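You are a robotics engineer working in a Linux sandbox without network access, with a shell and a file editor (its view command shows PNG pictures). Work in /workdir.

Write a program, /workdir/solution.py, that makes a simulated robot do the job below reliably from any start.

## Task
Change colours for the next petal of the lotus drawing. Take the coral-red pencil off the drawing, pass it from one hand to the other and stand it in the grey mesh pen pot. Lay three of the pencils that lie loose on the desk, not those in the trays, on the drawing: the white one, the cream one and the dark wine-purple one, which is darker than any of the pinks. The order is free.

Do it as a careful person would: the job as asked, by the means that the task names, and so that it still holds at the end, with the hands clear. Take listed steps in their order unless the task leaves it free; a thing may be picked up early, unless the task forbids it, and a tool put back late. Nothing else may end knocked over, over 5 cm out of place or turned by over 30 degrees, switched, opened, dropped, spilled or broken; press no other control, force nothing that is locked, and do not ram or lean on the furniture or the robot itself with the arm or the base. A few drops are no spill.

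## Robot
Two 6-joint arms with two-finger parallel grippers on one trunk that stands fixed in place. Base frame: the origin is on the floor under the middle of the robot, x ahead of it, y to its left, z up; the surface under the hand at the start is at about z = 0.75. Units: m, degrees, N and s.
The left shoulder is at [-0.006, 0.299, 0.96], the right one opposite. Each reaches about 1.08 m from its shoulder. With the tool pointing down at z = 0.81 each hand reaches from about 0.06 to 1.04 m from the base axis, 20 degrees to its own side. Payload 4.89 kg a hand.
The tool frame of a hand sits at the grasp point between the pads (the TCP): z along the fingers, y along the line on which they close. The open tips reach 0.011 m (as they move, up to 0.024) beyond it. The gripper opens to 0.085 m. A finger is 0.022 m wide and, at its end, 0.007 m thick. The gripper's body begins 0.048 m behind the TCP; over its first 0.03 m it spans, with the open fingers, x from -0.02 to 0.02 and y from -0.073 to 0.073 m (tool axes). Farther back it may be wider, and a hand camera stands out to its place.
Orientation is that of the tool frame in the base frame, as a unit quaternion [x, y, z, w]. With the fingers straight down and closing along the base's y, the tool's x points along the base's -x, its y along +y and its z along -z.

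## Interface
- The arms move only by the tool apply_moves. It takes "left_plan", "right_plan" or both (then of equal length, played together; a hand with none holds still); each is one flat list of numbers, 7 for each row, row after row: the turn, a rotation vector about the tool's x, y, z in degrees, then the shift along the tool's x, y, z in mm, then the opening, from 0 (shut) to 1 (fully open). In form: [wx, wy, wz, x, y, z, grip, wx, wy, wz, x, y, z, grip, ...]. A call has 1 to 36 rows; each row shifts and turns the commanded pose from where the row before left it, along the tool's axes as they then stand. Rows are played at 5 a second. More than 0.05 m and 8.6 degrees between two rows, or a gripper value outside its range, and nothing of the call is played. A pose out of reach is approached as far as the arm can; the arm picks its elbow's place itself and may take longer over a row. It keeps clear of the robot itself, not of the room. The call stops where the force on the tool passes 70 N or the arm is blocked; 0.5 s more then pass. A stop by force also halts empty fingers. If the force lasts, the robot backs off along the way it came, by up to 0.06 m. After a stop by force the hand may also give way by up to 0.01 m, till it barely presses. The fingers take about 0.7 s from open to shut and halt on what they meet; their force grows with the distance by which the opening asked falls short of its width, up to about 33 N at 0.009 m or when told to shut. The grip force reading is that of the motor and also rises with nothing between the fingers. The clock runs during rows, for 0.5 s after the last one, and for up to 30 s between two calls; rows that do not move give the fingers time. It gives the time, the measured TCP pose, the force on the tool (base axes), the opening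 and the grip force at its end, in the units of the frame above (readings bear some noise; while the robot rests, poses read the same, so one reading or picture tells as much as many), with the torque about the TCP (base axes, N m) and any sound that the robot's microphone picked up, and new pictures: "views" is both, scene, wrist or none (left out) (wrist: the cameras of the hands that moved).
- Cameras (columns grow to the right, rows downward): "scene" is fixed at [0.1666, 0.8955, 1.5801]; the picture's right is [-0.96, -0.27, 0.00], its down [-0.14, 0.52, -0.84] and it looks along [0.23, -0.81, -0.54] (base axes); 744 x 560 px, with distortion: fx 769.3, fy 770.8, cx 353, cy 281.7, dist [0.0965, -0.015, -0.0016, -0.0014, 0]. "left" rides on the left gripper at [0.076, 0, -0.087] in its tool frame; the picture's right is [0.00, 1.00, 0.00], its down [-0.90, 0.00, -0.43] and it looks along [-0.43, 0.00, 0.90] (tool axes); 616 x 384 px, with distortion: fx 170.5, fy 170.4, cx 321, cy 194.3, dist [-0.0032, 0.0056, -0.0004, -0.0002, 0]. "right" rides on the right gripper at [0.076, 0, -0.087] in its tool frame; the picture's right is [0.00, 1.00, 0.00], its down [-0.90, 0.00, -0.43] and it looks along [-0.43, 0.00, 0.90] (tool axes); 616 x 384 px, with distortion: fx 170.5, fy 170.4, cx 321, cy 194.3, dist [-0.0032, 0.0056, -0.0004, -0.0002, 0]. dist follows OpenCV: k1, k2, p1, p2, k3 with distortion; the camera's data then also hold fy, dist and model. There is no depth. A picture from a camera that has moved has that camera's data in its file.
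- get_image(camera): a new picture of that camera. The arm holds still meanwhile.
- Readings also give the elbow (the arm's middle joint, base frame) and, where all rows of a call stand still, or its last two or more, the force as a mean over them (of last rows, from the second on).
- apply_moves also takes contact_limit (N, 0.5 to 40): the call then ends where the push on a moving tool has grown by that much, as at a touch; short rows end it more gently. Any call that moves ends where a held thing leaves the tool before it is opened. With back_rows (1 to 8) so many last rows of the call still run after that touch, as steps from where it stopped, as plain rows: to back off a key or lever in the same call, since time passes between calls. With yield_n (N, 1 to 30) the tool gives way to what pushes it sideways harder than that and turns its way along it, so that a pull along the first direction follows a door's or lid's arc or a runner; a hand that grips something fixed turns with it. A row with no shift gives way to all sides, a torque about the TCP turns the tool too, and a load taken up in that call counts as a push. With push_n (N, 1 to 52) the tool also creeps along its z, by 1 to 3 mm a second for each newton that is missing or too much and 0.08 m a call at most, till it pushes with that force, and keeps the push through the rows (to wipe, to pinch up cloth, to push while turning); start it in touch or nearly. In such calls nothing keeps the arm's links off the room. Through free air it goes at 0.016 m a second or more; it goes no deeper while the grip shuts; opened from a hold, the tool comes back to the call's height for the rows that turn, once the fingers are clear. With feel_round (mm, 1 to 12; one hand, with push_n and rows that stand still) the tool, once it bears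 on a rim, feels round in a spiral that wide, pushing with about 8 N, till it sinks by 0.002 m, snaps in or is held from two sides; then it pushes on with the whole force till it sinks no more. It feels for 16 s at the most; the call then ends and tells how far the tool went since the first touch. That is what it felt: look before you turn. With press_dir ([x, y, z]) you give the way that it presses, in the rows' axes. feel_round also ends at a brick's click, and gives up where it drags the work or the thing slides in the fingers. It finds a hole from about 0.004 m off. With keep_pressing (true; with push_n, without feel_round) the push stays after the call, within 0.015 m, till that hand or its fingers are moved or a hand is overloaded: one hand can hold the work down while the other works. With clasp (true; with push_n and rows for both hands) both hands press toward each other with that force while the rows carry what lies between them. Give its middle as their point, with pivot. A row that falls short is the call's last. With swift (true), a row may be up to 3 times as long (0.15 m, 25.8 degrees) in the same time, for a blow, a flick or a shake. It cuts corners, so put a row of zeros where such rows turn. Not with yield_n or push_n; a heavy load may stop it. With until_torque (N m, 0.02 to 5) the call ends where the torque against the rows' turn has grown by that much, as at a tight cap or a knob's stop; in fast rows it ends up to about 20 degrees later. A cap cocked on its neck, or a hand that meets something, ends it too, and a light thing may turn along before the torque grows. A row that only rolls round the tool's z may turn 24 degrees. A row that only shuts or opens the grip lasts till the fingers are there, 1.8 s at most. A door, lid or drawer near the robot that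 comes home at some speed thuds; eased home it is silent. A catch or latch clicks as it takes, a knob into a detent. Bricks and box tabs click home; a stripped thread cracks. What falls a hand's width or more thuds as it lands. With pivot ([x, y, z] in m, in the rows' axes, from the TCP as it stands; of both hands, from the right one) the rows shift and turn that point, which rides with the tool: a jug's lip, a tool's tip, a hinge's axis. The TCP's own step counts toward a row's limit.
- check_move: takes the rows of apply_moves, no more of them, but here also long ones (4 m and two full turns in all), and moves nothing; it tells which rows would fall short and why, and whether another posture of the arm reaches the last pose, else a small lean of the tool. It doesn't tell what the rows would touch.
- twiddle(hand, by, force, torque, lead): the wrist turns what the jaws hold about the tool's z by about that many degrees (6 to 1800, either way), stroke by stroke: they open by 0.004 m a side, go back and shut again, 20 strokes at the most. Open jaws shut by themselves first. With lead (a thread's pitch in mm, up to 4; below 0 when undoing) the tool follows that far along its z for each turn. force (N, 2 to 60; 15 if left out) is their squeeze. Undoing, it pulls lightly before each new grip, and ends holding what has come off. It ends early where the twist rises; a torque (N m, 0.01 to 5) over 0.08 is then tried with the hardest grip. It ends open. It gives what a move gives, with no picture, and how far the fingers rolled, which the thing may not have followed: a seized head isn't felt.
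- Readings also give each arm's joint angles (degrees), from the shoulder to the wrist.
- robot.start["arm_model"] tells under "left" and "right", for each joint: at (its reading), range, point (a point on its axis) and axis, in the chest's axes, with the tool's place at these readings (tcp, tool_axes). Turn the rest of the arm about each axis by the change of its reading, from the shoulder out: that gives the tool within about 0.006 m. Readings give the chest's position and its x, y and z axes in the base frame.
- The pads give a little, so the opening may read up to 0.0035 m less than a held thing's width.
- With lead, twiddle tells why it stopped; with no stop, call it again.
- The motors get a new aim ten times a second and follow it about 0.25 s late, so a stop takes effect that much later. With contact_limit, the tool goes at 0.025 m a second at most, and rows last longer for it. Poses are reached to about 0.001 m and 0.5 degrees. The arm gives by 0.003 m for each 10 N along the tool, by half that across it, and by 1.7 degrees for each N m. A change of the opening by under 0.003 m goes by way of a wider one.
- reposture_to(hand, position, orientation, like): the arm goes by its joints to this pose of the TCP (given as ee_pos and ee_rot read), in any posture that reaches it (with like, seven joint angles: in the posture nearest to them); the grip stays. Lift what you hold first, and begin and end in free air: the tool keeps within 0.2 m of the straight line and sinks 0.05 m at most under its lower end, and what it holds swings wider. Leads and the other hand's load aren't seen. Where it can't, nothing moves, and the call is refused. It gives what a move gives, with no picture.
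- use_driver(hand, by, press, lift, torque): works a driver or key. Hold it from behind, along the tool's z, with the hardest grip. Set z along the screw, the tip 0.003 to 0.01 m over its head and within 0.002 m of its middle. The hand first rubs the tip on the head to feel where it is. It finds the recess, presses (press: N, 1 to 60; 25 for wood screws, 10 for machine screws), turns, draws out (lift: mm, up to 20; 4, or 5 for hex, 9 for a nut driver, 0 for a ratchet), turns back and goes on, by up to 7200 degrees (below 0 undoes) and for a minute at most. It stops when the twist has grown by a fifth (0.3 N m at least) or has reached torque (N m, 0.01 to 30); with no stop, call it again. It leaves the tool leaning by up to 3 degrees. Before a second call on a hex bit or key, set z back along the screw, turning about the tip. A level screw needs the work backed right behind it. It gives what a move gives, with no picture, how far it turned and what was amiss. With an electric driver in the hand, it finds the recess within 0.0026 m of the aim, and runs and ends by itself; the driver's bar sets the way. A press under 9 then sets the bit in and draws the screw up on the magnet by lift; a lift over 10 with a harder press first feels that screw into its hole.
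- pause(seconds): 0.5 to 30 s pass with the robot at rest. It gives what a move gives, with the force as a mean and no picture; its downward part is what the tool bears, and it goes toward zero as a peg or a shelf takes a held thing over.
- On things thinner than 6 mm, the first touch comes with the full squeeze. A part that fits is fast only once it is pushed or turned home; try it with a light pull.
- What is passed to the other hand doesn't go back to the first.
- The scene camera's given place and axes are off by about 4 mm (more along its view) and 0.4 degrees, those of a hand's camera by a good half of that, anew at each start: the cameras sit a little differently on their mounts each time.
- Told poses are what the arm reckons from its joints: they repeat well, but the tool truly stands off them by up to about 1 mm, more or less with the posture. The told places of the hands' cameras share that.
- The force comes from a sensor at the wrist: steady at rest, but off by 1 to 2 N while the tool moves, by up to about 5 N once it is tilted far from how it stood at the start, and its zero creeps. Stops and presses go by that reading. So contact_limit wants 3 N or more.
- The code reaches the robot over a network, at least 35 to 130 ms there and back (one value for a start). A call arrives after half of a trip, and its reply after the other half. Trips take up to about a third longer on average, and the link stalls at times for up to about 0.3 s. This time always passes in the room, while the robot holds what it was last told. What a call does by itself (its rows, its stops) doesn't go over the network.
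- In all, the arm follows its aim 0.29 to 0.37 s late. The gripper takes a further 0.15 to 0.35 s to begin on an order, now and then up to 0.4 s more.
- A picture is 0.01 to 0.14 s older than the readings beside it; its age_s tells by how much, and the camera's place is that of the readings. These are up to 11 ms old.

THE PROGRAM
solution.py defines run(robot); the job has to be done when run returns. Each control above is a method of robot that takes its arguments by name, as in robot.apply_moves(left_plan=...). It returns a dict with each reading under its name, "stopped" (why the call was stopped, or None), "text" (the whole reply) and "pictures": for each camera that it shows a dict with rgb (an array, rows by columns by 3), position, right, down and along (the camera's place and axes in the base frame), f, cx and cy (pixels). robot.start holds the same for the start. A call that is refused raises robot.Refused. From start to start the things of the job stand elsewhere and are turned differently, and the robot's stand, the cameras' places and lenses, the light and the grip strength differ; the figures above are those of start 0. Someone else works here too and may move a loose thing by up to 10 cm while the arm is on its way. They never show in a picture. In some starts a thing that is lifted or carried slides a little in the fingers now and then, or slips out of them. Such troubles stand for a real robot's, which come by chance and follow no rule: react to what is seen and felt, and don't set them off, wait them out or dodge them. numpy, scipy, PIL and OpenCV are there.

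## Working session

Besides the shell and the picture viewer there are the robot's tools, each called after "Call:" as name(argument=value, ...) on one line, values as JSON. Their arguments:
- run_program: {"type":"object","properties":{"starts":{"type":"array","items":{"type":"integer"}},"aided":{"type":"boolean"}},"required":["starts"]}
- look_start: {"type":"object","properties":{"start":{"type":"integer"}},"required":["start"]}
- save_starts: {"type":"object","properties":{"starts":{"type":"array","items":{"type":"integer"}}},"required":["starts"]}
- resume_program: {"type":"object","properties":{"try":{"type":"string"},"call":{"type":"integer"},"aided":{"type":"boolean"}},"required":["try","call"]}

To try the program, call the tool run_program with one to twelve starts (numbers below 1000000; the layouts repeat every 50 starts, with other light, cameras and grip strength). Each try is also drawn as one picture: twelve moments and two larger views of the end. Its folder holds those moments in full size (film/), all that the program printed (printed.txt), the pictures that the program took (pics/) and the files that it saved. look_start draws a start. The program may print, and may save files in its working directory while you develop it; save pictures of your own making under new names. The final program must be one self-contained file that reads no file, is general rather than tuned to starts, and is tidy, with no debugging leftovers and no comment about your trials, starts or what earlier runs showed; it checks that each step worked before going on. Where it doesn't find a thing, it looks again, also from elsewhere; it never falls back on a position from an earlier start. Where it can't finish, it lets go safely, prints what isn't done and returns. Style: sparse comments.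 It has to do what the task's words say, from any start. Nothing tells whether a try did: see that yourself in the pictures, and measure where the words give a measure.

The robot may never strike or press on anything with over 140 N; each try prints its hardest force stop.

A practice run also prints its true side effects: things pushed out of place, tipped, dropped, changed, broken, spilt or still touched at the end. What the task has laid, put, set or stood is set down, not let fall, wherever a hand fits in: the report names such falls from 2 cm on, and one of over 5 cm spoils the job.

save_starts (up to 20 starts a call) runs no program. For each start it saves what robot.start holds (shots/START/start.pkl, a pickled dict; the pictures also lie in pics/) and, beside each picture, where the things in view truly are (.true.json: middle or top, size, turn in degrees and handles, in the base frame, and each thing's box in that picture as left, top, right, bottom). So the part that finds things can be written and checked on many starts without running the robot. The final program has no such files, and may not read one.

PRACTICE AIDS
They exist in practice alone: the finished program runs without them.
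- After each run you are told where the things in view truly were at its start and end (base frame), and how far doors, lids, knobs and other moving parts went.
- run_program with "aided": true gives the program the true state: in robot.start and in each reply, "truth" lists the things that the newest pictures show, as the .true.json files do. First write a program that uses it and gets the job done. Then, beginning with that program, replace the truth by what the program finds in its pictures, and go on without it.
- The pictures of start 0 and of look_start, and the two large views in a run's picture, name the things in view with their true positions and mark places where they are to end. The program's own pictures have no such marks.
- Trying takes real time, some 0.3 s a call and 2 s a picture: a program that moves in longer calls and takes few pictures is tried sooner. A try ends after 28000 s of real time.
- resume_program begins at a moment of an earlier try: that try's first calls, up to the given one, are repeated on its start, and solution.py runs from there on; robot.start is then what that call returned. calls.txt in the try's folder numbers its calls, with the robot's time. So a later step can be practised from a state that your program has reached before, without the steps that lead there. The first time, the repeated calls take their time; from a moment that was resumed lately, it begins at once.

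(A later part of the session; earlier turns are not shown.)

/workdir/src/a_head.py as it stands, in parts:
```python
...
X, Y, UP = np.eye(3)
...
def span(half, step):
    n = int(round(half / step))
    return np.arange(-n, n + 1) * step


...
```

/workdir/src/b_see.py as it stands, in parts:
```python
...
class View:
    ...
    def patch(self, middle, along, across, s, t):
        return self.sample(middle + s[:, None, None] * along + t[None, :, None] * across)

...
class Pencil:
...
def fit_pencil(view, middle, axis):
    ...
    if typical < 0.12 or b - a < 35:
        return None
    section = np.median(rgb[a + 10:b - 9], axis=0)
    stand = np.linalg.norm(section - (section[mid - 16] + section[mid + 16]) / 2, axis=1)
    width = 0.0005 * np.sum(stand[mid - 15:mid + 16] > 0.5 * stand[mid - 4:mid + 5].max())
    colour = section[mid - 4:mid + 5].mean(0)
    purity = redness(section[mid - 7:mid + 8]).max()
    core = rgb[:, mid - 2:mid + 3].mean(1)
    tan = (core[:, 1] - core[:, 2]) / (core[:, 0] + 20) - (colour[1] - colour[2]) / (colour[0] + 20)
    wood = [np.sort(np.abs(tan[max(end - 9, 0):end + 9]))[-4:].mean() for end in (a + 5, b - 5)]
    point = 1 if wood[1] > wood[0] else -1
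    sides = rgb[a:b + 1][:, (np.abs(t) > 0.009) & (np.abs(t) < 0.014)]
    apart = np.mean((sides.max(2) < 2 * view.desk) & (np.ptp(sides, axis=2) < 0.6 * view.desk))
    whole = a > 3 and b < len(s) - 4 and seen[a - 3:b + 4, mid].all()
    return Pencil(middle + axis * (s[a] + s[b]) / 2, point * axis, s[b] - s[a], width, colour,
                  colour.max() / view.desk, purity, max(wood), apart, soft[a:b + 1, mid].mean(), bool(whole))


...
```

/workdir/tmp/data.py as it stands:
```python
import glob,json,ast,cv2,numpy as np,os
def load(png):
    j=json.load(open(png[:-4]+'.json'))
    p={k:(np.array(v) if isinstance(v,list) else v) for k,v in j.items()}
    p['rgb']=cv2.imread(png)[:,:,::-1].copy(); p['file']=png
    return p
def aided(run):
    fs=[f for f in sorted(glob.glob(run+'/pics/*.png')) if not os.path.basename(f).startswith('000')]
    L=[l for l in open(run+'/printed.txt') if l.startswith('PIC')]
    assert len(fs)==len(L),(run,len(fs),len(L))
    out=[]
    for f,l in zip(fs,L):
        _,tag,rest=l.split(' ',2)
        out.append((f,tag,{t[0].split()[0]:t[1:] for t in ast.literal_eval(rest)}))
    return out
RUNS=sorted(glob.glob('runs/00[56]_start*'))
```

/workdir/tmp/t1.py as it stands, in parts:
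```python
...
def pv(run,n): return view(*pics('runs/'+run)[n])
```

```bash
cd /workdir && cat src/d_job.py
```

```text
# ---------------------------------------------------------------- the job

class Job:
    def __init__(self, robot):
        self.robot, self.state = robot, robot.start
        self.left, self.right = self.hands = Hand(self, "left"), Hand(self, "right")
        self.sheet = self.pot = None
        self.standing = None       # the coral pencil in the pot, relative to the pot
        self.loose, self.laid = [], []
        self.missed = []           # places where a grasp failed
        self.lost_at = None
        self.passed = False
        self.surveys = 0

    def note(self, state):
        self.state = state
        if state["stopped"]: log("stop", state["clock"], state["stopped"][:130], self.left.width, self.right.width)  # DBG
        for hand in self.hands:
            if hand.holding and hand.width < 0.002:
                p, R = hand.pose
                hand.held, self.lost_at = None, at(p + R @ hand.held.mean(0), DESK)
                raise Trouble(f"the pencil slipped out of the {hand.side} hand")

    # ---- getting about

    def room(self, hand, p, R, load=True):
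        """The gap between a hand at this pose and the pot with what stands in it."""
        if self.pot is None:
            return 1.0
        centres, radii = hand.spheres(p, R, load)
        offset = centres - self.pot
        gap = np.hypot(np.maximum(np.hypot(*offset.T[:2]) - POT_RADIUS, 0), np.maximum(centres[:, 2] - POT_RIM, 0))
        if self.standing:
            gap = np.minimum(gap, np.linalg.norm(offset[:, None] - self.standing.points(15), axis=2).min(1) - 0.01)
        return (gap - radii).min()

    def travel(self, hand, goal, floor=CARRY, step=0.04):
        """Moves by the lowest way that keeps above floor, off the pot and within the arm's range."""
        start = hand.pose
        need = min(0.015, self.room(hand, *start) - 0.002, self.room(hand, *goal) - 0.002)
        ways = []
        for rise, aside in product((0, 0.04, 0.08, 0.13), (0, 0.06, 0.12)):
            ends = [(p + UP * max(0, floor + rise - hand.lowest(p, R)), R) for p, R in (start, goal)]
            if aside:
                middle = (ends[0][0] + ends[1][0]) / 2
                away = unit(at(middle - (hand.arm.base if self.pot is None else self.pot), 0))
                ends.insert(1, (middle + aside * away, next(hand.arm.blend(*ends, [0.5]))))
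            way = [start, *ends, goal]
            way = [b for a, b in zip(way, way[1:]) if np.linalg.norm(a[0] - b[0]) + np.abs(a[1] - b[1]).max() > 0.003]
            path = hand.arm.path([start, *way], 0.02)
            bottom = min(floor, hand.lowest(*start), hand.lowest(*goal)) - 0.004
            fault = max(max(need - self.room(hand, *pose), bottom - hand.lowest(*pose),
                            -0.01 * hand.arm.slack(*pose)) for pose in path)
            ways.append((fault, way))
            if fault <= 0:
                break
        fault, way = min(ways, key=lambda w: w[0])
        if len(ways) > 1: log("detour", hand.side, len(ways), fault, start[0], goal[0])  # DBG
        if way:
            hand.go(*way, step=step)

    def park(self, hand):
        if not hand.holding and np.linalg.norm(hand.pose[0] - hand.rest[0]) > 0.02:
            self.travel(hand, hand.rest, POT_RIM + 0.02)

    def make_way(self, hand):
        self.park(self.left if hand is self.right else self.right)

    def look_at(self, hand, point, height, way=None, tilt=0):
        """A view of this point from about so high above it, slanting as much as the arm's reach asks."""
        self.make_way(hand)
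        if not hand.holding:
            hand.opening = FULL
        way = heading(point - hand.arm.base) if way is None else way
        for rise, lean in product((0, 0.04, 0.08), np.radians([tilt, 12, 24, 36, 48, -15, -30])):
            R = axes(-level(way), np.sin(lean) * level(way) - np.cos(lean) * UP)
            p = point + (height + rise) * (UP - np.tan(lean + 0.09) * level(way)) - R @ CAMERA
            if hand.arm.slack(p, R) > 10 and self.room(hand, p, R) > 0.02:
                break
        else:
            raise Trouble("no place to look from")
        self.travel(hand, (p, R), min(hand.lowest(p, R), POT_RIM + 0.02))
        view = hand.look()
        self.sight_pot(view)
        return view

    # ---- finding things

    def sight_pot(self, view):
        pot, score = find_pot(view, view.origin, 0.4)
        log("pot", pot, round(score, 2))  # DBG
        if score > 0.45:
            self.pot = pot
        return score > 0.45

    def locate_pot(self):
        """Looks until the pot has been seen from close by; gives that view."""
        places = [at(xy, DESK) for xy in product((0.42, 0.56), (0.28, 0.05, 0.48))]
        for place in ([] if self.pot is None else [self.pot]) + places:
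            view = self.look_at(self.left, place, 0.32, tilt=12)
            if self.sight_pot(view) and np.linalg.norm(self.pot - place) > 0.08:
                view = self.look_at(self.left, self.pot, 0.32, tilt=12)
            if self.sight_pot(view):
                return view
        raise Trouble("the pen pot is not to be found")

    def locate_sheet(self):
        """Looks until the whole drawing has been seen; gives that view."""
        places = [at(xy, SHEET_TOP) for xy in product((0.88, 0.65), (-0.12, -0.4, 0.12))]
        for place in ([self.sheet.middle] if self.sheet else []) + places:
            for _ in range(2):
                view = self.look_at(self.right, place, 0.33)
                sheet = find_sheet(view, place, 0.25)
                log("sheet", sheet)  # DBG
                if sheet.score > 0.6 and np.linalg.norm(sheet.middle - place) < 0.06:
                    self.sheet = sheet
                    return view
                if sheet.score < 0.35:
                    break
                place = sheet.middle
        raise Trouble("the drawing is not to be found")

    def pencils(self, view, around, half):
        """The pencils in a view, each at the height of what it lies on."""
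        found = []
        for pencil in find_pencils(view, at(around, DESK + RADIUS), half):
            raised = view.onto(pencil.middle, SHEET_TOP + RADIUS)
            if self.sheet and self.sheet.margin(raised) > 0:
                pencil = fit_pencil(view, raised, pencil.axis)
            if pencil and pencil.score > 0.55 and pencil.light > 1.3:
                found.append(pencil)
        return found

    def fits(self, pencil, kind):
        """Whether this may be the wanted pencil, as far as it is in sight."""
        on_sheet = pencil.middle[2] > SHEET_TOP
        return (pencil.kind == kind and pencil.width < 0.0105 and (on_sheet or pencil.apart > 0.55)
                and (0.152 if pencil.whole else 0.06) < pencil.length < 0.195
                and (kind != "red" or on_sheet or pencil.hue < 0.115)
                and not any(pencil.same(other, 0.015) for other in self.laid))

    def remember(self, pencils):
        for pencil in pencils:
            twins = [other for other in self.loose if other.same(pencil)]
            if pencil.whole or not any(other.whole for other in twins):
                self.loose = [other for other in self.loose if not other.same(pencil)] + [pencil]

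    def survey(self):
        """Maps the desk, from other places each time."""
        self.loose = []
        y = (-0.13, -0.35, 0.05)[self.surveys % 3]
        self.surveys += 1
        self.remember(self.pencils(self.locate_sheet(), self.sheet.middle, (0.25, 0.3)))
        stops = [(self.right, (x, y)) for x in (0.72, 0.57, 0.42)]
        if self.surveys > 1:
            stops += [(self.left, (x, y + 0.4)) for x in (0.42, 0.56)]
        for hand, xy in stops:
            self.remember(self.pencils(self.look_at(hand, at(xy, DESK), 0.33, way=0), xy, (0.18, 0.46)))
        for p in self.loose: log("  map", show(p)) if p.kind != "other" and p.apart > 0.4 or p.middle[2] > SHEET_TOP and p.score > 0.75 else 0  # DBG

    def examine(self, hand, kind, place, height):
        """The wanted pencil near this place, seen whole and from close by, and its neighbours."""
        for _ in range(3):
            seen = self.pencils(self.look_at(hand, place, height), place, (0.24, 0.24))
            matches = [pencil for pencil in seen if self.fits(pencil, kind)]
            for p in seen: log("  near", show(p), any(p is m for m in matches)) if p.kind != "other" and p.apart > 0.4 or p.middle[2] > SHEET_TOP and p.score > 0.75 else 0  # DBG
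            if not matches:
                return None
            pencil = min(matches, key=lambda p: self.rank(p, kind, place))
            if pencil.whole and np.linalg.norm((pencil.middle - place)[:2]) < 0.05 and height < 0.25:
                return pencil, [other for other in seen if not other.same(pencil, 0.005)]
            place, height = pencil.middle, 0.22
        return None

    @staticmethod
    def rank(pencil, kind, place):
        if kind == "wine":
            return pencil.light
        return pencil.distance(place) + 0.05 * (not pencil.whole) - (kind == "red" and pencil.middle[2] > SHEET_TOP)

    def seek(self, hand, kind):
        """Looks where the pencil was lost or last seen, and then all over the desk."""
        if self.lost_at is not None:
            place, self.lost_at = self.lost_at, None
            if found := self.examine(hand, kind, place, 0.3):
                return found
        for again in range(4):
            if again:
                self.survey()
            matches = [pencil for pencil in self.loose if self.fits(pencil, kind)]
            for rough in sorted(matches, key=lambda p: self.rank(p, kind, hand.pose[0]))[:3]:
                self.loose = [other for other in self.loose if other is not rough]
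                if found := (self.examine(hand, kind, rough.middle, 0.22)
                             or self.examine(hand, kind, rough.middle, 0.34)):
                    return found
        raise Missing(f"no {kind} pencil is to be found")

    # ---- picking up and laying down

    def plan_grasp(self, hand, pencil, neighbours, stations):
        """The pose at the desk and the opening that keep the fingers off other things; None if out of reach."""
        best = None
        for (order, station), flip, opening in product(enumerate(stations), (1, -1), (NARROW, 0.017)):
            hand.opening = opening
            p = pencil.middle + station * pencil.axis + (TIPS - RADIUS) * UP
            R = downward(heading(-flip * pencil.axis))
            slack = min(hand.arm.slack(p + rise * UP, R) for rise in (0, 0.05))
            room = min(self.room(hand, p + rise * UP, R) for rise in (0, 0.025, 0.05))
            if slack < 3 or room < 0:
                continue
            prints = p + np.array(list(product((-0.011, 0, 0.011), np.linspace(-1, 1, 7) * (opening / 2 + 0.007)))) @ R.T[:2]
            gaps = [other.distance(prints).min() - RADIUS for other in neighbours]
            if pencil.middle[2] < SHEET_TOP:
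                gaps.append(-self.sheet.margin(prints).max())
            cost = (0.1 * order + 0.7 * (opening < NARROW) + 400 * max(0, 0.004 - min(gaps, default=1))
                    + 80 * max(0, 0.025 - room) + 0.05 * max(0, 25 - slack)
                    + 0.08 * Rotation.from_matrix(R.T @ hand.pose[1]).magnitude()
                    + sum(np.linalg.norm(p - place) < 0.008 for place in self.missed))
            if best is None or cost < best[0]:
                best = cost, p, R, opening
        return best and best[1:]

    def pick(self, hand, pencil, neighbours, stations):
        plan = self.plan_grasp(hand, pencil, neighbours, stations)
        if plan is None:
            raise OutOfReach(f"the {hand.side} hand cannot get at the pencil")
        p, R, hand.opening = plan
        self.lost_at = at(pencil.middle, DESK)
        self.travel(hand, (p + 0.04 * UP, R))
        seen = fit_pencil(hand.look(), pencil.middle, pencil.axis)
        log("aim", seen and show(seen), plan[0], plan[2])  # DBG
        if not (seen and seen.score > 0.55 and seen.same(pencil) and seen.length > 0.08 and seen.distance(p) < 0.01
                and (not seen.whole or np.linalg.norm(seen.middle - pencil.middle) < 0.025)):
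            raise Trouble("the pencil has been moved")
        across = np.cross(UP, seen.axis)
        p = p + across * ((seen.middle - p) @ across)
        R = axes(seen.axis * np.sign(seen.axis @ R[:, 0]), -UP)
        hand.go((p + 0.017 * UP, R))
        for limit in (3, 5):
            hand.feel(at((0, 0), DESK + TIPS - 0.006 - hand.pose[0][2]), limit=limit)
            if hand.pose[0][2] < p[2] + 0.0035:
                break
            hand.shift(0.003 * UP)
        else:
            self.missed.append(p)
            raise Trouble("something lies under the fingers")
        log("touch", hand.pose[0] - p)  # DBG
        hand.shift(0.0012 * UP)
        if not hand.pinch():
            self.missed.append(p)
            raise Trouble("the fingers did not close on one pencil")
        hand.held = PINCH + np.outer((pencil.points() - p) @ R[:, 0], X)
        self.loose = [other for other in self.loose if not other.same(pencil, 0.02)]
        hand.shift(UP * max(0.01, CARRY - hand.lowest(*hand.pose)), step=0.015)
        self.lost_at = None

    def plan_place(self, hand):
        """The pose that lays the held pencil well inside the drawing and apart from the others."""
        along, across = self.sheet.axis, np.cross(UP, self.sheet.axis)
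        options = []
        for s, t, way in product(span(0.11, 0.01), span(0.09, 0.01), (along, across, -across)):
            pencil = Pencil(self.sheet.middle + s * along + t * across + RADIUS * UP, way)
            margin = self.sheet.margin(pencil.points()).min()
            if margin < 0.018 or any(other.distance(pencil.points(9)).min() < 0.036 for other in self.laid):
                continue
            R = downward(heading(way))
            p = at(pencil.middle - R @ hand.held.mean(0), SHEET_TOP + TIPS)
            slack = min(hand.arm.slack(p + rise * UP, R) for rise in (0, 0.06))
            if slack > 3:
                cost = (abs(t) + 0.3 * abs(s + 0.03) + 0.1 * (way is not along) + 2 * max(0, 0.03 - margin)
                        + 0.004 * max(0, 20 - slack) + 0.1 * sum(np.linalg.norm(p - m) < 0.03 for m in self.missed))
                options.append((cost, p, R, pencil))
        if not options:
            raise Trouble("no free place on the drawing is within reach")
        return min(options, key=lambda option: option[0])[1:]

    def set_down(self, hand, height):
        """Lowers the held pencil until it lies at this height, lets go and lifts the hand."""
        for limit in (3, 8):
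            hand.feel(at((0, 0), height + TIPS - 0.008 - hand.pose[0][2]), limit=limit)
            above = hand.pose[0][2] - TIPS - height
            log("down", above, hand.width)  # DBG
            if above < 0.005:
                break
        if not -0.006 < above < 0.011:
            self.missed.append(at(hand.pose[0], height + TIPS))
            raise Trouble("the pencil did not come down where it should")
        hand.release()
        hand.shift(0.06 * UP)

    def lies_on_sheet(self, pencil):
        """Whether a look from just above shows this pencil on the drawing."""
        hand = self.right
        hand.opening = NARROW
        for back in (0, 0.03):
            p = pencil.middle - back * pencil.axis + (TIPS + 0.057) * UP
            self.travel(hand, (p, downward(heading(pencil.axis))))
            seen = fit_pencil(hand.look(), pencil.middle, pencil.axis)
            log("laid", seen and show(seen))  # DBG
            if seen and seen.score > 0.5 and seen.length > 0.1 and self.sheet.margin(seen.middle) > 0.02:
                return True
        return False

    def lay(self, kind):
        hand = self.right
        if not hand.holding:
            self.pick(hand, *self.seek(hand, kind), MIDDLE_FIRST)
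        p, R, pencil = self.plan_place(hand)
        self.travel(hand, (at(p, CARRY + TIPS + 0.002), R), step=0.03)
        still = find_sheet(hand.look(), self.sheet.middle, 0.015, [np.degrees(heading(self.sheet.axis))])
        log("over", p, still)  # DBG
        if still.score < 0.35:
            self.follow_sheet()
            p, R, pencil = self.plan_place(hand)
            self.travel(hand, (at(p, CARRY + TIPS + 0.002), R), step=0.03)
        self.set_down(hand, SHEET_TOP)
        if not self.lies_on_sheet(pencil):
            self.lost_at = at(pencil.middle, DESK)
            raise Trouble("the pencil does not show on the drawing")
        self.laid.append(replace(pencil, task=kind))

    def follow_sheet(self):
        """Finds the drawing anew, and takes the pencils on it to have gone along."""
        old = self.sheet
        self.locate_sheet()
        turn = turned(UP, np.arcsin(np.cross(old.axis, self.sheet.axis)[2]))
        for pencil in self.laid:
            pencil.middle, pencil.axis = self.sheet.middle + turn @ (pencil.middle - old.middle), turn @ pencil.axis

    # ---- the coral pencil

    def hand_over(self):
        """The right hand offers the pencil point up, and the left takes it by that end."""
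        giver, taker = self.right, self.left
        way = unit(Y + UP)
        R = axes(way * np.sign(giver.held[1, 0]), Y - UP)
        self.travel(giver, (MEETING - R @ PINCH, R), step=0.03)
        taker.opening = 0.045
        self.travel(taker, (MEETING + 0.17 * way, axes(-X, -way)), POT_RIM + 0.02)
        giver.measure_held()
        p, R = giver.pose
        s = np.concatenate([np.linspace(-0.07, -0.045, 6), np.linspace(0.015, 0.055, 12)])
        lines = np.array(list(product(span(0.008, 0.001), np.radians(span(40, 1)))))
        score = red_along(taker.look(), p + R @ PINCH + np.outer(lines[:, 0], R[:, 2]),
                          np.array([turned(X, angle) @ way for angle in lines[:, 1]]), s)
        offset, swing = lines[score > score.max() - 0.03].mean(0) if score.max() > 0.4 else (0, 0)
        reach = max(abs(giver.held[1, 0]) - 0.016, 0.042)
        log("offer", giver.held[:, 0], score.max(), offset, np.degrees(swing))  # DBG
        grasp = p + R @ PINCH + offset * R[:, 2] + reach * turned(X, swing) @ way
        way = turned(X, np.clip(swing, -0.17, 0.17)) @ way
        taker.go((grasp + 0.055 * way, axes(-X, -way)))
        taker.feel(grasp - taker.pose[0], step=0.005, limit=4)
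        short = (taker.pose[0] - grasp) @ way
        if short > 0.012 or not taker.pinch():
            raise Trouble("the left hand did not get hold of the pencil")
        point = short + reach - abs(giver.held[1, 0])
        taker.held = np.outer([point + LENGTH, point], UP)
        giver.held, self.passed = None, True
        giver.grip(0.03)
        giver.shift(-0.06 * R[:, 2])
        self.park(giver)

    def plan_stand(self, hand):
        """The pose that has the pencil's blunt end on the pot's floor, leaning much as it will rest."""
        axis = unit(hand.held[1] - hand.held[0])
        now = hand.pose[1]
        options = []
        for side, spin in product(np.radians(range(0, 360, 30)), np.radians(range(0, 360, 30))):
            up = np.cos(LEAN) * UP + np.sin(LEAN) * level(side)
            R = turned(up, spin) @ axes(level(side), up) @ axes(Y, axis).T
            p = self.pot - 0.018 * level(side) - R @ hand.held[0]
            slack = min(hand.arm.slack(p + out * up, R) for out in (0, 0.12))
            room = self.room(hand, p, R, load=False)
            if slack > 3 and room > 0.003:
                cost = (Rotation.from_matrix(now.T @ R).magnitude() + 0.05 * max(0, 25 - slack)
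                        + 100 * max(0, 0.015 - room) + max(0, -R[0, 2]))
                options.append((cost, p, R, up))
        if not options:
            raise Trouble("the pot is out of reach")
        return min(options, key=lambda option: option[0])[1:]

    def stand(self):
        hand = self.left
        if self.pot is None:
            self.locate_pot()
        for _ in range(4):
            p, R, up = self.plan_stand(hand)
            self.travel(hand, (p + 0.12 * up, R), POT_RIM + 0.015, step=0.03)
            if not self.sight_pot(hand.measure_held()):
                self.locate_pot()
                continue
            p, R, up = self.plan_stand(hand)
            log("entry", hand.held, p + 0.12 * up - hand.pose[0], up)  # DBG
            if np.linalg.norm(p + 0.12 * up - hand.pose[0]) < 0.025:
                break
        else:
            raise Trouble("the pot does not keep still")
        hand.go((p + 0.12 * up, R), step=0.015)
        if not hand.feel(-0.095 * up, step=0.005):
            hand.feel(-0.055 * up, step=0.003)
        log("stood", (hand.pose[0] - p) @ up)  # DBG
        if (hand.pose[0] - p) @ up > 0.022:
            hand.go((p + 0.12 * up, R), step=0.015)
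            raise Trouble("the pencil did not reach the pot's floor")
        hand.release(0.07, rows=8)
        hand.shift(-0.06 * R[:, 2])
        self.lost_at = at(self.pot, DESK)

    def in_pot(self):
        """Whether views from two sides show the coral pencil standing in the pot."""
        self.standing = self.standing or Pencil(0.08 * UP, UP)
        for turn in (0.7, -0.7):
            sights = [(self.locate_pot(), self.pot)]
            way = heading(self.pot - self.left.arm.base) + turn
            sights.append((self.look_at(self.left, self.pot, 0.32, way, tilt=12), self.pot))
            if found := find_standing(sights):
                self.standing = replace(found, middle=found.middle - self.pot)
                log("standing", found.middle, found.axis, found.score)  # DBG
                self.lost_at = None
                return True
        self.standing = None
        return False

    def pot_coral(self):
        if not (self.left.holding or self.right.holding):
            if self.passed and self.in_pot():
                return
            # Once passed, the pencil stays with the left hand.
            hand, stations = (self.left, POINT_FIRST) if self.passed else (self.right, MIDDLE_FIRST)
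            self.pick(hand, *self.seek(hand, "red"), stations)
        if self.right.holding:
            self.hand_over()
        self.stand()
        if not self.in_pot():
            raise Trouble("the pencil does not show in the pot")

    # ---- keeping at it

    def back_off(self):
        """After trouble: empty hands open and draw back, a loaded one rises."""
        for hand in sorted(self.hands, key=lambda h: h.holding):
            if hand.holding:
                hand.shift(UP * max(0.005, CARRY - hand.lowest(*hand.pose)))
            elif hand.lowest(*hand.pose) < 1.0:
                hand.grip(max(hand.opening, NARROW))
                hand.shift(-0.06 * hand.pose[1][:, 2])

    def free_spot(self, hand):
        """A place on the bare desk in front of the robot, as far from other things as can be."""
        def gap(spot):
            gaps = [other.distance(spot) for other in self.loose] + [-self.sheet.margin(spot)]
            return min(gaps + ([] if self.pot is None else [np.linalg.norm(spot - self.pot) - 0.08]))
        return max((at(xy, DESK) for xy in product((0.45, 0.5, 0.55), span(0.2, 0.04))), key=gap)

    def put_aside(self, hand):
        """Sets a held pencil down on a free spot."""
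        spot = self.free_spot(hand)
        if abs(hand.held[1, 0] - hand.held[0, 0]) > 0.8 * LENGTH:
            R = downward(0)
        else:
            R = axes(-X, -1.7 * Y - UP)
        p = spot - R @ hand.held.mean(0)
        self.travel(hand, (p + UP * (CARRY - hand.lowest(p, R)), R), step=0.03)
        hand.feel(at((0, 0), DESK - 0.02 - CARRY))
        hand.release()
        hand.shift(-0.06 * R[:, 2])
        self.lost_at = spot

    def attempt(self, step, *arguments, tries=7):
        """Runs a step until it works; tells whether it did."""
        for _ in range(tries):
            try:
                step(*arguments)
                return True
            except Missing as why:
                print(f"Giving up: {why}.")
                break
            except (Trouble, self.robot.Refused) as why:
                print(f"Trying again: {why}.")
                log("TROUBLE", self.state["clock"], why)  # DBG
                with suppress(Trouble, self.robot.Refused):
                    self.back_off()
        for hand in self.hands:
            if hand.holding:
                with suppress(Trouble, self.robot.Refused):
                    self.put_aside(hand)
        self.lost_at = None
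        return False

    def recheck(self):
        """Forgets those pencils that are no longer on the drawing."""
        self.follow_sheet()
        self.laid = [pencil for pencil in self.laid if self.lies_on_sheet(pencil)]

    def unlaid(self):
        wanted = ["pale", "pale", "wine"]
        for pencil in self.laid:
            wanted.remove(pencil.task)
        return wanted

    def run(self):
        self.attempt(self.locate_pot, tries=2)
        if self.attempt(self.survey, tries=2):
            self.attempt(self.pot_coral)
            for _ in range(2):
                for kind in self.unlaid():
                    self.attempt(self.lay, kind)
                self.attempt(self.recheck, tries=2)
                if not self.unlaid():
                    break
        for hand in self.hands:
            self.attempt(self.park, hand, tries=2)
        if not (self.passed and self.standing):
            print("Not done: the coral pencil is not standing in the pot.")
        for kind in self.unlaid():
            print(f"Not done: {NAMES[kind]} is not on the drawing.")


def run(robot):
    Job(robot).run()
```

```bash
cd /workdir && cat tmp/t1.py; echo ------; cat tmp/t6.py; echo -----; cat tmp/t7.py; ls; ls runs 2>/dev/null | head -40
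```

```text
import sys,time; sys.path.insert(0,'tmp')
from data import *
exec(open('src/a_head.py').read()+open('src/b_see.py').read())
np.set_printoptions(precision=3,suppress=True,linewidth=200)
CAM=np.array([[0,1,0],[-0.9027,0,-0.4303],[-0.4303,0,0.9027]])
def pose_of(p):
    A=np.array([p['right'],p['down'],p['along']]); R=A.T@CAM
    return (p['position']-R@[0.076,0,-0.087],R)
def view(f,w):
    p=load(f); v=View(p,pose_of(p),w); v.pose=pose_of(p); return v
def draw(v,P,scale=2):
    im=cv2.resize((v.rgb[:,:,::-1]+(v.free[...,None]==0)*np.array([50,25,0])).clip(0,255).astype(np.uint8),None,fx=scale,fy=scale,interpolation=cv2.INTER_CUBIC)
    for p in P:
        u,w,_=v.pixels(p.middle+np.outer([-.5,.5],p.axis)*p.length)
        q=((np.column_stack([u,w])+0.5)*scale).astype(int)
        ok=0.15<p.length<0.185
        cv2.line(im,q[0],q[1],(0,255,0) if ok else (255,128,0),1); cv2.circle(im,q[1],4,(0,255,255),1)
    return im
def pics(run):
    fs=[f for f in sorted(glob.glob(run+'/pics/*.png')) if not os.path.basename(f).startswith('000')]
    L=[l.split() for l in open(run+'/log.txt') if l.startswith('PIC')]
    assert len(fs)==len(L),(run,len(fs),len(L))
    return {int(l[1]):(f,float(l[4])) for f,l in zip(fs,L)}
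def pv(run,n): return view(*pics('runs/'+run)[n])
------
import pickle
from t1 import *
out=[]
D={'fuchsia':(0.586,-0.106),'carmine':(0.607,-0.12),'magenta':(0.602,-0.438),'rose':(0.628,-0.43),'stump':(0.589,-0.76)}
for run in sorted(glob.glob('runs/00[78]_*')):
    st=int(run.split('start')[1]); T={}
    for j in glob.glob(f'shots/{st}/pics/*.true.json'):
        for t in json.load(open(j))['things']: T[t['name'].split()[0]]=t
    dx=T['neon']['centre'][0]-0.829; dy=T['neon']['centre'][1]+0.215
    sheet=Sheet(np.array([0.846+dx,-0.122+dy,0.772]),level(np.radians(10)),1)
    for n,(f,w) in list(pics(run).items())[:26]:
        v=view(f,w)
        if w<0.08 : continue
        for p in find_pencils(v,at(v.origin+v.axes[2]*0.1,0.754),(0.25,0.4)):
            r=v.onto(p.middle,0.776)
            if sheet.margin(r)>0: p=fit_pencil(v,r,p.axis)
            if not p or p.score<0.55: continue
            name='?'; dirok=None
            for k in('white','cream','mulberry','neon'):
                if k in T and p.distance(T[k]['centre'])<0.012 and abs(p.axis@level(np.radians(T[k]['yaw'])))>0.98: name=k; dirok=p.axis@level(np.radians(T[k]['yaw']))
            for k,c in D.items():
                if p.distance(np.array([c[0]+dx,c[1]+dy,0]))<0.007 and abs(p.axis[1])>0.97: name=k
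            out.append((run,n,name,p.__dict__,v.origin,dirok,p.middle-[dx,dy,0]))
pickle.dump(out,open('tmp/stats.pkl','wb'))
-----
import pickle
from t1 import *
out=pickle.load(open('tmp/stats.pkl','rb'))
np.set_printoptions(precision=2)
q=lambda x:np.percentile(x,[0,5,50,95,100])
for name in ['white','cream','stump','mulberry','fuchsia','magenta','rose','carmine','neon']:
  for close in(0,1):
    O=[o for o in out if o[2]==name and (np.linalg.norm(o[4]-o[3]['middle'])<0.3)==close and o[3]['whole'] and o[3]['length']>0.13 and o[3]['light']>1.5]
    S=[Pencil(**o[3]) for o in O]
    if not S: continue
    print(name,close,len(S),'light',q([s.light for s in S]),*(['pur',q([s.purity for s in S]),'hue',q([s.hue for s in S])] if name not in('white','cream','stump') else ['len',q([s.length*100 for s in S]),'w',q([s.width*1000 for s in S]),'min/max',q([s.colour.min()/s.colour.max() for s in S])]),'wood',q([s.wood for s in S])[[0,2]],'dir',np.mean([o[5]<0 for o in O if o[5] is not None] or [0]).round(2))
for kind in('pale','wine','red'):
    print(kind)
    for o in out:
        p=Pencil(**o[3])
        if o[2]=='?' and p.kind==kind and p.apart>0.45 and p.middle[2]<0.77 and p.length>0.12 and p.width<0.0105 and p.whole and(kind!='red' or p.wood>0.08): print('  ',o[0][9:],o[1],o[6],'L%.0f w%.1f l%.1f h%.2f pur%.2f wood%.2f a%.2f s%.2f'%(p.length*1000,p.width*1000,p.light,p.hue,p.purity,p.wood,p.apart,p.score))
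build.sh
pics
runs
shots
solution.py
src
start0
tmp
003_start0
004_start0
005_start2
006_start1
006_start11
006_start12
006_start16
006_start17
006_start21
006_start24
006_start3
006_start4
006_start5
006_start7
006_start9
007_start2
008_start0
008_start1
008_start10
008_start13
008_start14
008_start17
008_start21
008_start24
008_start3
008_start5
008_start6
008_start8
```

```bash
cd /workdir && ls runs/008_start3 runs/008_start3/pics | head -60; cat runs/008_start3/log.txt | cut -c1-200 | head -120; cat runs/008_start3/printed.txt
```

```text
runs/008_start3:
calls.txt
film
film.png
log.txt
pics
printed.txt
solution.py

runs/008_start3/pics:
000_left.json
000_left.png
000_right.json
000_right.png
000_scene.json
000_scene.png
003_left.json
003_left.png
006_left.json
006_left.png
010_right.json
010_right.png
012_right.json
012_right.png
015_right.json
015_right.png
017_right.json
017_right.png
020_right.json
020_right.png
022_right.json
022_right.png
032_right.json
032_right.png
033_left.json
033_left.png
044_left.json
044_left.png
053_left.json
053_left.png
055_left.json
055_left.png
059_right.json
059_right.png
062_right.json
062_right.png
071_right.json
071_right.png
077_right.json
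077_right.png
079_right.json
079_right.png
082_right.json
082_right.png
084_right.json
084_right.png
087_right.json
087_right.png
091_left.json
091_left.png
PIC 1 left 4.0 0.0853 [0.4141 0.2822 1.0004]
pot [0.5777 0.2341 0.756 ] 0.58
pot [0.5777 0.2341 0.756 ] 0.58
PIC 2 left 6.3 0.0853 [0.572  0.2365 1.0062]
pot [0.5771 0.2333 0.756 ] 0.64
pot [0.5771 0.2333 0.756 ] 0.64
PIC 3 right 13.6 0.0853 [ 0.8709 -0.124   1.0315]
pot [ 0.9131 -0.3772  0.756 ] 0.35
sheet Sheet(middle=array([ 0.898, -0.123,  0.772]), axis=array([0.9848, 0.1736, 0.    ]), score=0.9313608654659464)
PIC 4 right 16.2 0.0853 [ 0.7664 -0.1305  0.9931]
pot [ 1.023  -0.0499  0.756 ] 0.27
PIC 5 right 19.0 0.0853 [ 0.6164 -0.1299  0.9936]
pot [0.5792 0.2348 0.756 ] 0.64
PIC 6 right 21.3 0.0853 [ 0.4662 -0.1293  0.9934]
pot [0.5767 0.235  0.756 ] 0.65
  map red [ 1.098 -0.348  0.754] -67° L177 w11.5 c[162  33  36] h0.02 l4.11 a0.49 s0.74 W
  map red [ 1.    -0.288  0.754] -156° L118 w7.5 c[139  34  37] h0.03 l3.53 a0.41 s0.74 W
  map red [ 0.953 -0.407  0.754] 93° L158 w12.5 c[107  10  13] h0.03 l2.71 a0.63 s0.58 part
  map red [ 0.877 -0.521  0.754] -179° L165 w7.5 c[136  36  38] h0.02 l3.26 a0.49 s0.71 part
  map red [ 0.844 -0.33   0.754] -177° L117 w10.5 c[150  33  36] h0.03 l3.60 a0.66 s0.76 W
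  map red [ 0.879 -0.217  0.776] 76° L165 w9.0 c[198  66  75] h0.07 l4.75 a0.27 s0.88 W
  map red [ 0.657 -0.121  0.754] 89° L166 w7.0 c[168  47  64] h0.14 l3.60 a0.95 s0.84 W
  map pale [ 0.502 -0.239  0.754] -117° L169 w7.0 c[215 212 209] h-0.97 l4.08 a1.00 s0.91 W
  map pale [0.396 0.219 0.754] 12° L147 w6.5 c[222 212 186] h-2.50 l4.22 a0.99 s0.92 W
  map wine [ 0.431 -0.107  0.754] -19° L168 w5.5 c[121  46  73] h0.36 l2.30 a1.00 s0.77 W
PIC 7 right 25.6 0.0853 [ 0.9324 -0.2058  0.9055]
pot [ 0.9019 -0.3665  0.756 ] 0.32
  near red [ 0.879 -0.218  0.776] 76° L168 w7.5 c[171  38  48] h0.08 l6.48 a0.24 s0.87 W True
  near red [ 0.943 -0.256  0.754] -1° L132 w5.0 c[142  57  76] h0.22 l5.37 a0.56 s0.91 W False
  near red [ 0.88  -0.326  0.754] -177° L202 w9.5 c[100  21  22] h0.02 l3.80 a0.63 s0.80 part False
  near red [ 0.999 -0.287  0.754] -157° L122 w7.0 c[107  23  25] h0.02 l4.05 a0.59 s0.81 W False
PIC 8 right 28.6 0.0216 [ 0.8796 -0.2181  0.8369]
aim red [ 0.88  -0.217  0.776] 76° L166 w8.0 c[214  58  70] h0.07 l4.74 a0.26 s0.86 W [ 0.8793 -0.218   0.7964] 0.022
stop 32.2 stopped in row 10 (right hand): the force on the tool changed by as much as was asked; the commanded pose now lies on the row's li 0.0853 0.022
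touch [0.0004 0.0002 0.0012]
PIC 9 right 43.2 0.0076 [ 0.5003 -0.1677  0.8766]
PIC 10 left 43.2 0.0452 [ 0.4993 -0.0295  0.9793]
offer [ 0.084 -0.088] 0.9123093287150065 -0.002703703703703705 -0.6666666666666667
detour left 4 -0.002 [ 0.5008 -0.102   0.9127] [0.5767 0.3204 1.0119]
PIC 11 left 61.2 0.0076 [0.5751 0.3207 1.0136]
pot [0.5787 0.2327 0.756 ] 0.62
entry [[ 0.0017  0.      0.1559]
 [-0.0002  0.     -0.0161]] [ 0.0036 -0.0026 -0.0018] [0.     0.3746 0.9272]
stop 70.1 stopped in row 11 (left hand): the force on the tool changed by as much as was asked; the commanded pose now lies on the row's lin 0.0076 0.0296
stood -0.001659266148825511
PIC 12 left 77.8 0.0853 [0.5737 0.2348 1.0071]
pot [0.5786 0.2318 0.756 ] 0.67
pot [0.5786 0.2318 0.756 ] 0.67
pot [0.5786 0.2318 0.756 ] 0.67
PIC 13 left 79.9 0.0853 [0.5729 0.2296 1.0063]
pot [0.5805 0.2315 0.756 ] 0.64
standing [0.5841 0.2517 0.8272] [0.1079 0.6122 0.7833] 1.0
PIC 14 right 86.6 0.0848 [ 0.5535 -0.2186  0.8876]
pot [ 0.5338 -0.1966  0.756 ] 0.05
  near pale [ 0.502 -0.239  0.754] -117° L171 w7.0 c[249 247 244] h-1.27 l3.51 a1.00 s0.89 W True
  near red [ 0.657 -0.129  0.754] 88° L149 w6.0 c[237 122 139] h0.15 l3.33 a0.96 s0.84 part False
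  near wine [ 0.431 -0.108  0.754] -19° L166 w6.5 c[158  48  88] h0.37 l2.23 a1.00 s0.77 W False
PIC 15 right 89.1 0.022 [ 0.5009 -0.239   0.8142]
aim pale [ 0.502 -0.239  0.754] -117° L171 w6.5 c[214 210 207] h-0.66 l4.24 a1.00 s0.92 W [ 0.5016 -0.239   0.7744] 0.022
stop 93.8 stopped in row 11 (right hand): the force on the tool changed by as much as was asked; the commanded pose now lies on the row's li 0.0853 0.022
touch [ 0.0007  0.0015 -0.0001]
PIC 16 right 101.1 0.0076 [ 0.869  -0.1299  0.8161]
over [ 0.8685 -0.1282  0.7964] Sheet(middle=array([ 0.898, -0.123,  0.772]), axis=array([0.9877, 0.1564, 0.    ]), score=0.553126093930843)
stop 104.0 stopped in row 11 (right hand): the force on the tool changed by as much as was asked; the commanded pose now lies on the row's li 0.0853 0.0076
down 0.0013999999999999568 0.0076
PIC 17 right 107.9 0.0216 [ 0.8691 -0.1276  0.8566]
laid pale [ 0.871 -0.132  0.776] 10° L165 w5.5 c[141 134 133] h-0.16 l4.36 a0.01 s0.73 W
PIC 18 right 109.7 0.0853 [ 0.8891 -0.1273  1.033 ]
pot [ 0.915  -0.3796  0.756 ] 0.36
sheet Sheet(middle=array([ 0.898, -0.123,  0.772]), axis=array([0.9848, 0.1736, 0.    ]), score=0.8466303945124897)
PIC 19 right 113.1 0.0853 [ 0.7662 -0.3491  0.9927]
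pot [ 0.9114 -0.3675  0.756 ] 0.35
PIC 20 right 116.7 0.0853 [ 0.617  -0.3497  0.9924]
pot [ 0.7678 -0.0472  0.756 ] 0.27
PIC 21 right 119.2 0.0853 [ 0.4659 -0.35    0.993 ]
pot [ 0.791  -0.2107  0.756 ] 0.18
PIC 22 left 126.1 0.0853 [0.465  0.0495 0.9928]
pot [0.5776 0.2334 0.756 ] 0.47
PIC 23 left 128.3 0.0853 [0.6069 0.0503 0.9932]
pot [0.5784 0.2333 0.756 ] 0.76
  map red [ 1.097 -0.348  0.754] -67° L180 w11.5 c[160  32  35] h0.03 l4.33 a0.48 s0.76 W
  map red [0.707 0.147 0.754] 77° L178 w12.5 c[181  44  47] h0.02 l4.90 a0.50 s0.74 W
  map red [ 0.872 -0.32   0.754] 4° L177 w7.0 c[173  58  60] h0.02 l3.66 a0.66 s0.79 part
  map red [ 0.836 -0.514  0.754] -176° L113 w7.5 c[173  64  56] h-0.07 l3.65 a0.50 s0.79 part
  map pale [ 0.868 -0.134  0.776] 10° L166 w6.5 c[197 185 179] h-0.47 l4.16 a0.00 s0.77 W
  map red [ 0.901 -0.252  0.754] -176° L128 w7.5 c[143  54  72] h0.20 l3.02 a0.56 s0.70 part
  map pale [ 0.64  -0.76   0.754] -82° L140 w9.5 c[217 212 207] h-0.96 l4.06 a1.00 s0.91 W
  map pale [0.396 0.215 0.754] -168° L149 w7.5 c[190 179 155] h-2.09 l3.59 a0.99 s0.89 W
  map wine [ 0.432 -0.115  0.754] -19° L171 w7.5 c[128  48  75] h0.34 l2.41 a1.00 s0.76 W
  map red [ 0.658 -0.127  0.754] 89° L171 w8.0 c[165  52  66] h0.12 l3.12 a0.91 s0.80 W
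  map red [0.606 0.386 0.754] 82° L213 w10.5 c[218  42  53] h0.06 l4.13 a0.95 s0.81 part
  map red [0.589 0.267 0.754] -98° L140 w7.0 c[170  46  54] h0.07 l3.23 a0.43 s0.76 part
  map wine [ 0.678 -0.4    0.754] 97° L96 w8.5 c[156  92 109] h0.27 l2.96 a1.00 s0.79 W
PIC 24 right 137.4 0.0853 [ 0.8894 -0.1279  1.0337]
pot [ 0.917  -0.3779  0.756 ] 0.37
sheet Sheet(middle=array([ 0.898, -0.123,  0.772]), axis=array([0.9848, 0.1736, 0.    ]), score=0.8482251630604132)
PIC 25 right 140.7 0.0853 [0.7661 0.0505 0.994 ]
pot [0.5812 0.2344 0.756 ] 0.42
PIC 26 right 144.0 0.0853 [0.6177 0.0503 0.9925]
pot [0.5787 0.2349 0.756 ] 0.78
PIC 27 right 146.5 0.0853 [0.4657 0.0499 0.9924]
pot [0.5783 0.2368 0.756 ] 0.52
PIC 28 left 152.6 0.0853 [0.4661 0.4497 0.993 ]
pot [0.5782 0.2311 0.756 ] 0.63
PIC 29 left 154.8 0.0853 [0.6065 0.4496 0.9923]
pot [0.5787 0.2314 0.756 ] 0.74
  map red [ 0.889 -0.327  0.754] -177° L188 w9.5 c[130  28  31] h0.03 l3.51 a0.61 s0.75 part
  map red [ 1.098 -0.347  0.754] -67° L180 w11.5 c[159  31  35] h0.03 l4.29 a0.49 s0.75 W
  map red [ 1.002 -0.287  0.754] 24° L114 w7.5 c[136  34  36] h0.02 l3.68 a0.43 s0.75 W
  map red [0.814 0.215 0.754] 166° L162 w5.0 c[163  62  64] h0.02 l3.81 a0.50 s0.79 part
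  map red [0.707 0.146 0.754] 76° L178 w12.0 c[197  70  73] h0.02 l4.61 a0.42 s0.72 W
  map red [0.601 0.385 0.754] 84° L216 w10.0 c[207  36  48] h0.07 l4.15 a0.97 s0.83 part
  map red [ 0.658 -0.121  0.754] 88° L168 w5.5 c[168  51  68] h0.15 l3.37 a0.95 s0.84 W
  map wine [ 0.433 -0.108  0.754] -19° L168 w6.0 c[135  48  79] h0.36 l2.51 a1.00 s0.79 W
  map pale [0.394 0.211 0.754] 12° L153 w8.5 c[221 206 176] h-1.88 l3.33 a0.98 s0.88 W
PIC 30 right 163.2 0.0853 [0.4213 0.2606 0.889 ]
pot [0.5761 0.2363 0.756 ] 0.55
  near pale [0.396 0.219 0.754] 12° L147 w6.5 c[205 186 152] h-1.82 l3.51 a0.99 s0.90 W False
PIC 31 right 165.2 0.0853 [0.4148 0.251  1.0062]
pot [0.5783 0.2363 0.756 ] 0.76
```

```bash
cd /workdir && cat > tmp/t8.py <<'EOF'
import pickle
from t1 import *
out=pickle.load(open('tmp/stats.pkl','rb'))
rows=[]
for name in ['neon','white','cream','mulberry']:
    O=[o for o in out if o[2]==name and np.linalg.norm(o[4]-o[3]['middle'])<0.3 and o[3]['whole']]
    print(name,len(O))
    for o in O[:14 if name=='neon' else 4]:
        p=Pencil(**o[3]); v=pv(o[0][5:],o[1])
        ax=p.axis*(-np.sign(o[5]))
        rgb,seen=v.patch(p.middle,np.cross(UP,ax),ax,span(0.008,0.00025),span(0.11,0.00025))
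        rows.append(rgb[:,:,::-1].clip(0,255).astype(np.uint8)[::2])
cv2.imwrite('tmp/a.png',np.vstack(rows))
EOF
python3 tmp/t8.py
```

```text
neon 13
white 13
cream 12
mulberry 12
```

View /workdir/tmp/a.png

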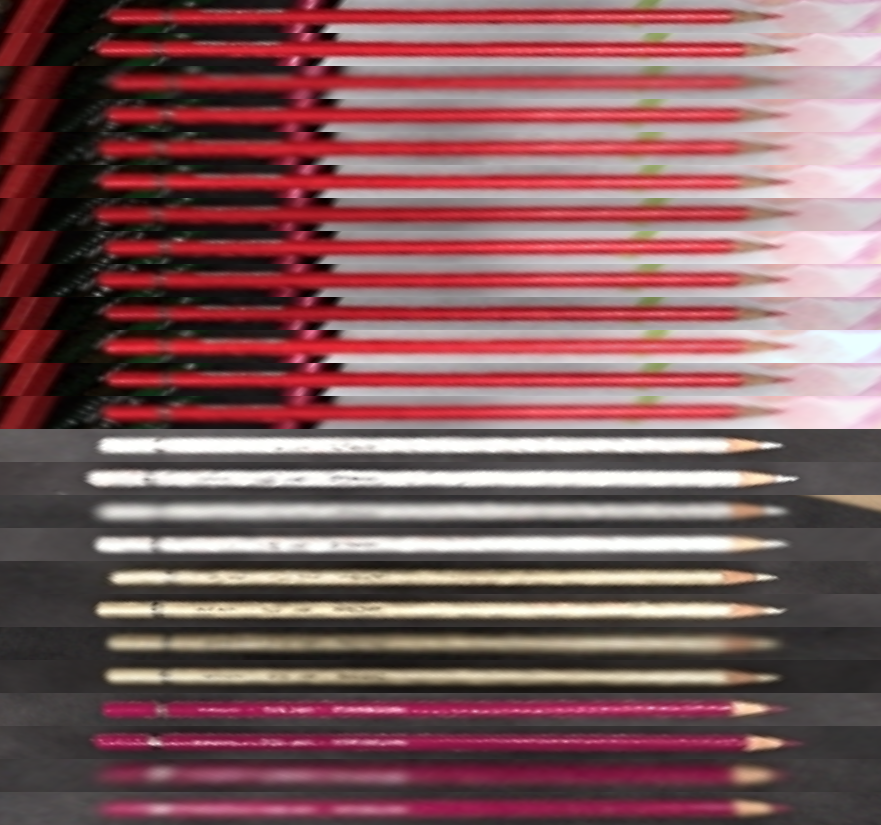

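```bash
cd /workdir && python3 - <<'EOF'
s=open('src/b_see.py').read()
old=s[s.index("    tan = (core[:, 1]"):s.index("    point = 1 if wood")]
new='''    tan = np.minimum(core[:, 0] - core[:, 1], core[:, 1] - core[:, 2]) / colour.max()
    wood = [np.sort(tan[max(end - 9, 0):end + 9])[-4:].mean() for end in (a + 5, b - 5)]
'''
s=s.replace(old,new)
open('src/b_see.py','w').write(s)
EOF
time python3 tmp/t6.py && python3 tmp/t7.py | cut -c1-220 | head -70
```

```text
white 0 25 light [3.28 3.43 3.84 4.18 4.33] len [16.65 16.83 17.25 17.55 17.85] w [5.5 6.  6.5 8.  9.5] min/max [0.95 0.95 0.96 0.97 0.98] wood [0.07 0.11] dir 1.0
white 1 13 light [3.16 3.23 3.64 3.98 4.13] len [16.8  16.8  17.1  17.55 17.55] w [6.5 6.5 7.  7.5 7.5] min/max [0.91 0.94 0.98 0.99 0.99] wood [0.09 0.12] dir 1.0
cream 0 58 light [3.18 3.34 3.81 4.76 5.22] len [14.7  16.33 16.8  17.4  17.7 ] w [5.  5.5 6.5 8.5 9.5] min/max [0.73 0.76 0.83 0.89 0.92] wood [0.08 0.12] dir 1.0
cream 1 12 light [3.34 3.49 3.86 4.88 4.96] len [16.35 16.43 16.8  17.02 17.1 ] w [5.  5.  6.  6.5 6.5] min/max [0.75 0.76 0.78 0.83 0.85] wood [0.13 0.14] dir 1.0
stump 0 6 light [3.62 3.67 3.92 4.06 4.08] len [13.8  13.8  13.88 14.18 14.25] w [ 9.5   9.5  10.   11.25 11.5 ] min/max [0.94 0.94 0.95 0.98 0.98] wood [0.01 0.03] dir 0.0
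mulberry 0 35 light [2.02 2.05 2.3  2.65 2.97] pur [0.34 0.36 0.4  0.44 0.45] hue [0.33 0.34 0.36 0.38 0.38] wood [-0.07  0.17] dir 0.91
mulberry 1 12 light [2.23 2.25 2.41 2.51 2.52] pur [0.37 0.38 0.42 0.43 0.43] hue [0.35 0.35 0.37 0.37 0.38] wood [0.09 0.2 ] dir 1.0
fuchsia 0 66 light [3.   3.08 3.84 4.8  5.2 ] pur [0.38 0.39 0.44 0.49 0.51] hue [0.32 0.34 0.36 0.41 0.47] wood [0.04 0.08] dir 0.0
fuchsia 1 6 light [3.39 3.41 4.41 5.4  5.47] pur [0.41 0.42 0.46 0.5  0.5 ] hue [0.38 0.38 0.39 0.44 0.44] wood [0.08 0.1 ] dir 0.0
magenta 0 41 light [2.65 2.9  3.13 3.76 3.91] pur [0.21 0.22 0.26 0.29 0.3 ] hue [0.59 0.59 0.61 0.68 0.72] wood [0.05 0.13] dir 0.0
magenta 1 4 light [2.96 2.99 3.22 3.39 3.41] pur [0.23 0.23 0.24 0.24 0.24] hue [0.65 0.66 0.69 0.72 0.72] wood [0.06 0.11] dir 0.0
rose 0 41 light [3.02 3.34 3.88 4.5  4.59] pur [0.18 0.19 0.25 0.29 0.32] hue [0.27 0.28 0.3  0.38 0.53] wood [0.05 0.12] dir 0.0
rose 1 1 light [3.75 3.75 3.75 3.75 3.75] pur [0.2 0.2 0.2 0.2 0.2] hue [0.4 0.4 0.4 0.4 0.4] wood [0.11 0.11] dir 0.0
carmine 0 64 light [2.49 2.61 3.46 4.35 4.63] pur [0.45 0.54 0.6  0.65 0.67] hue [0.1  0.12 0.13 0.16 0.17] wood [0.06 0.12] dir 0.0
carmine 1 5 light [3.27 3.32 4.52 4.8  4.82] pur [0.61 0.62 0.65 0.66 0.67] hue [0.14 0.14 0.16 0.17 0.17] wood [0.11 0.14] dir 0.0
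neon 0 31 light [4.03 4.45 4.83 5.41 5.54] pur [0.47 0.52 0.6  0.66 0.68] hue [0.04 0.05 0.07 0.08 0.08] wood [0.03 0.07] dir 1.0
neon 1 13 light [5.6  5.7  6.17 6.52 6.54] pur [0.63 0.64 0.66 0.67 0.67] hue [0.06 0.06 0.07 0.08 0.08] wood [0.06 0.1 ] dir 1.0
pale
wine
red
   start2 11 [0.41 0.31 0.75] L134 w8.5 l2.7 h0.06 pur0.69 wood0.22 a0.46 s0.81
   start0 6 [ 0.8  -0.53  0.75] L150 w9.0 l3.1 h0.02 pur0.72 wood0.28 a0.49 s0.66
   start1 11 [ 0.66 -0.13  0.75] L168 w6.0 l5.4 h0.08 pur0.61 wood0.09 a1.00 s0.91
   start1 16 [0.41 0.23 0.75] L164 w9.5 l2.9 h0.07 pur0.72 wood0.18 a0.57 s0.79
   start13 13 [0.4  0.47 0.75] L162 w10.0 l2.8 h0.06 pur0.71 wood0.19 a0.58 s0.79
   start17 14 [0.4  0.47 0.75] L218 w10.0 l3.1 h0.07 pur0.69 wood0.14 a0.62 s0.77
   start21 26 [ 0.81 -0.51  0.75] L148 w9.0 l3.5 h0.00 pur0.70 wood0.24 a0.50 s0.75
   start24 8 [ 0.6  -0.12  0.75] L169 w6.0 l4.0 h0.15 pur0.63 wood0.12 a0.97 s0.87
   start24 8 [ 0.8  -0.51  0.75] L150 w8.5 l3.6 h-0.00 pur0.70 wood0.22 a0.50 s0.78
   start24 18 [0.6  0.16 0.75] L150 w10.0 l2.7 h0.06 pur0.65 wood0.20 a0.54 s0.78
   start3 12 [0.57 0.26 0.75] L148 w9.0 l2.8 h0.06 pur0.65 wood0.19 a0.50 s0.78
   start3 24 [0.8  0.21 0.75] L246 w7.0 l3.8 h0.03 pur0.66 wood0.09 a0.45 s0.75
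   start6 11 [0.46 0.34 0.75] L147 w10.0 l2.6 h0.07 pur0.69 wood0.21 a0.52 s0.80
real	2m11.792s
user	2m2.568s
sys	0m27.819s
```

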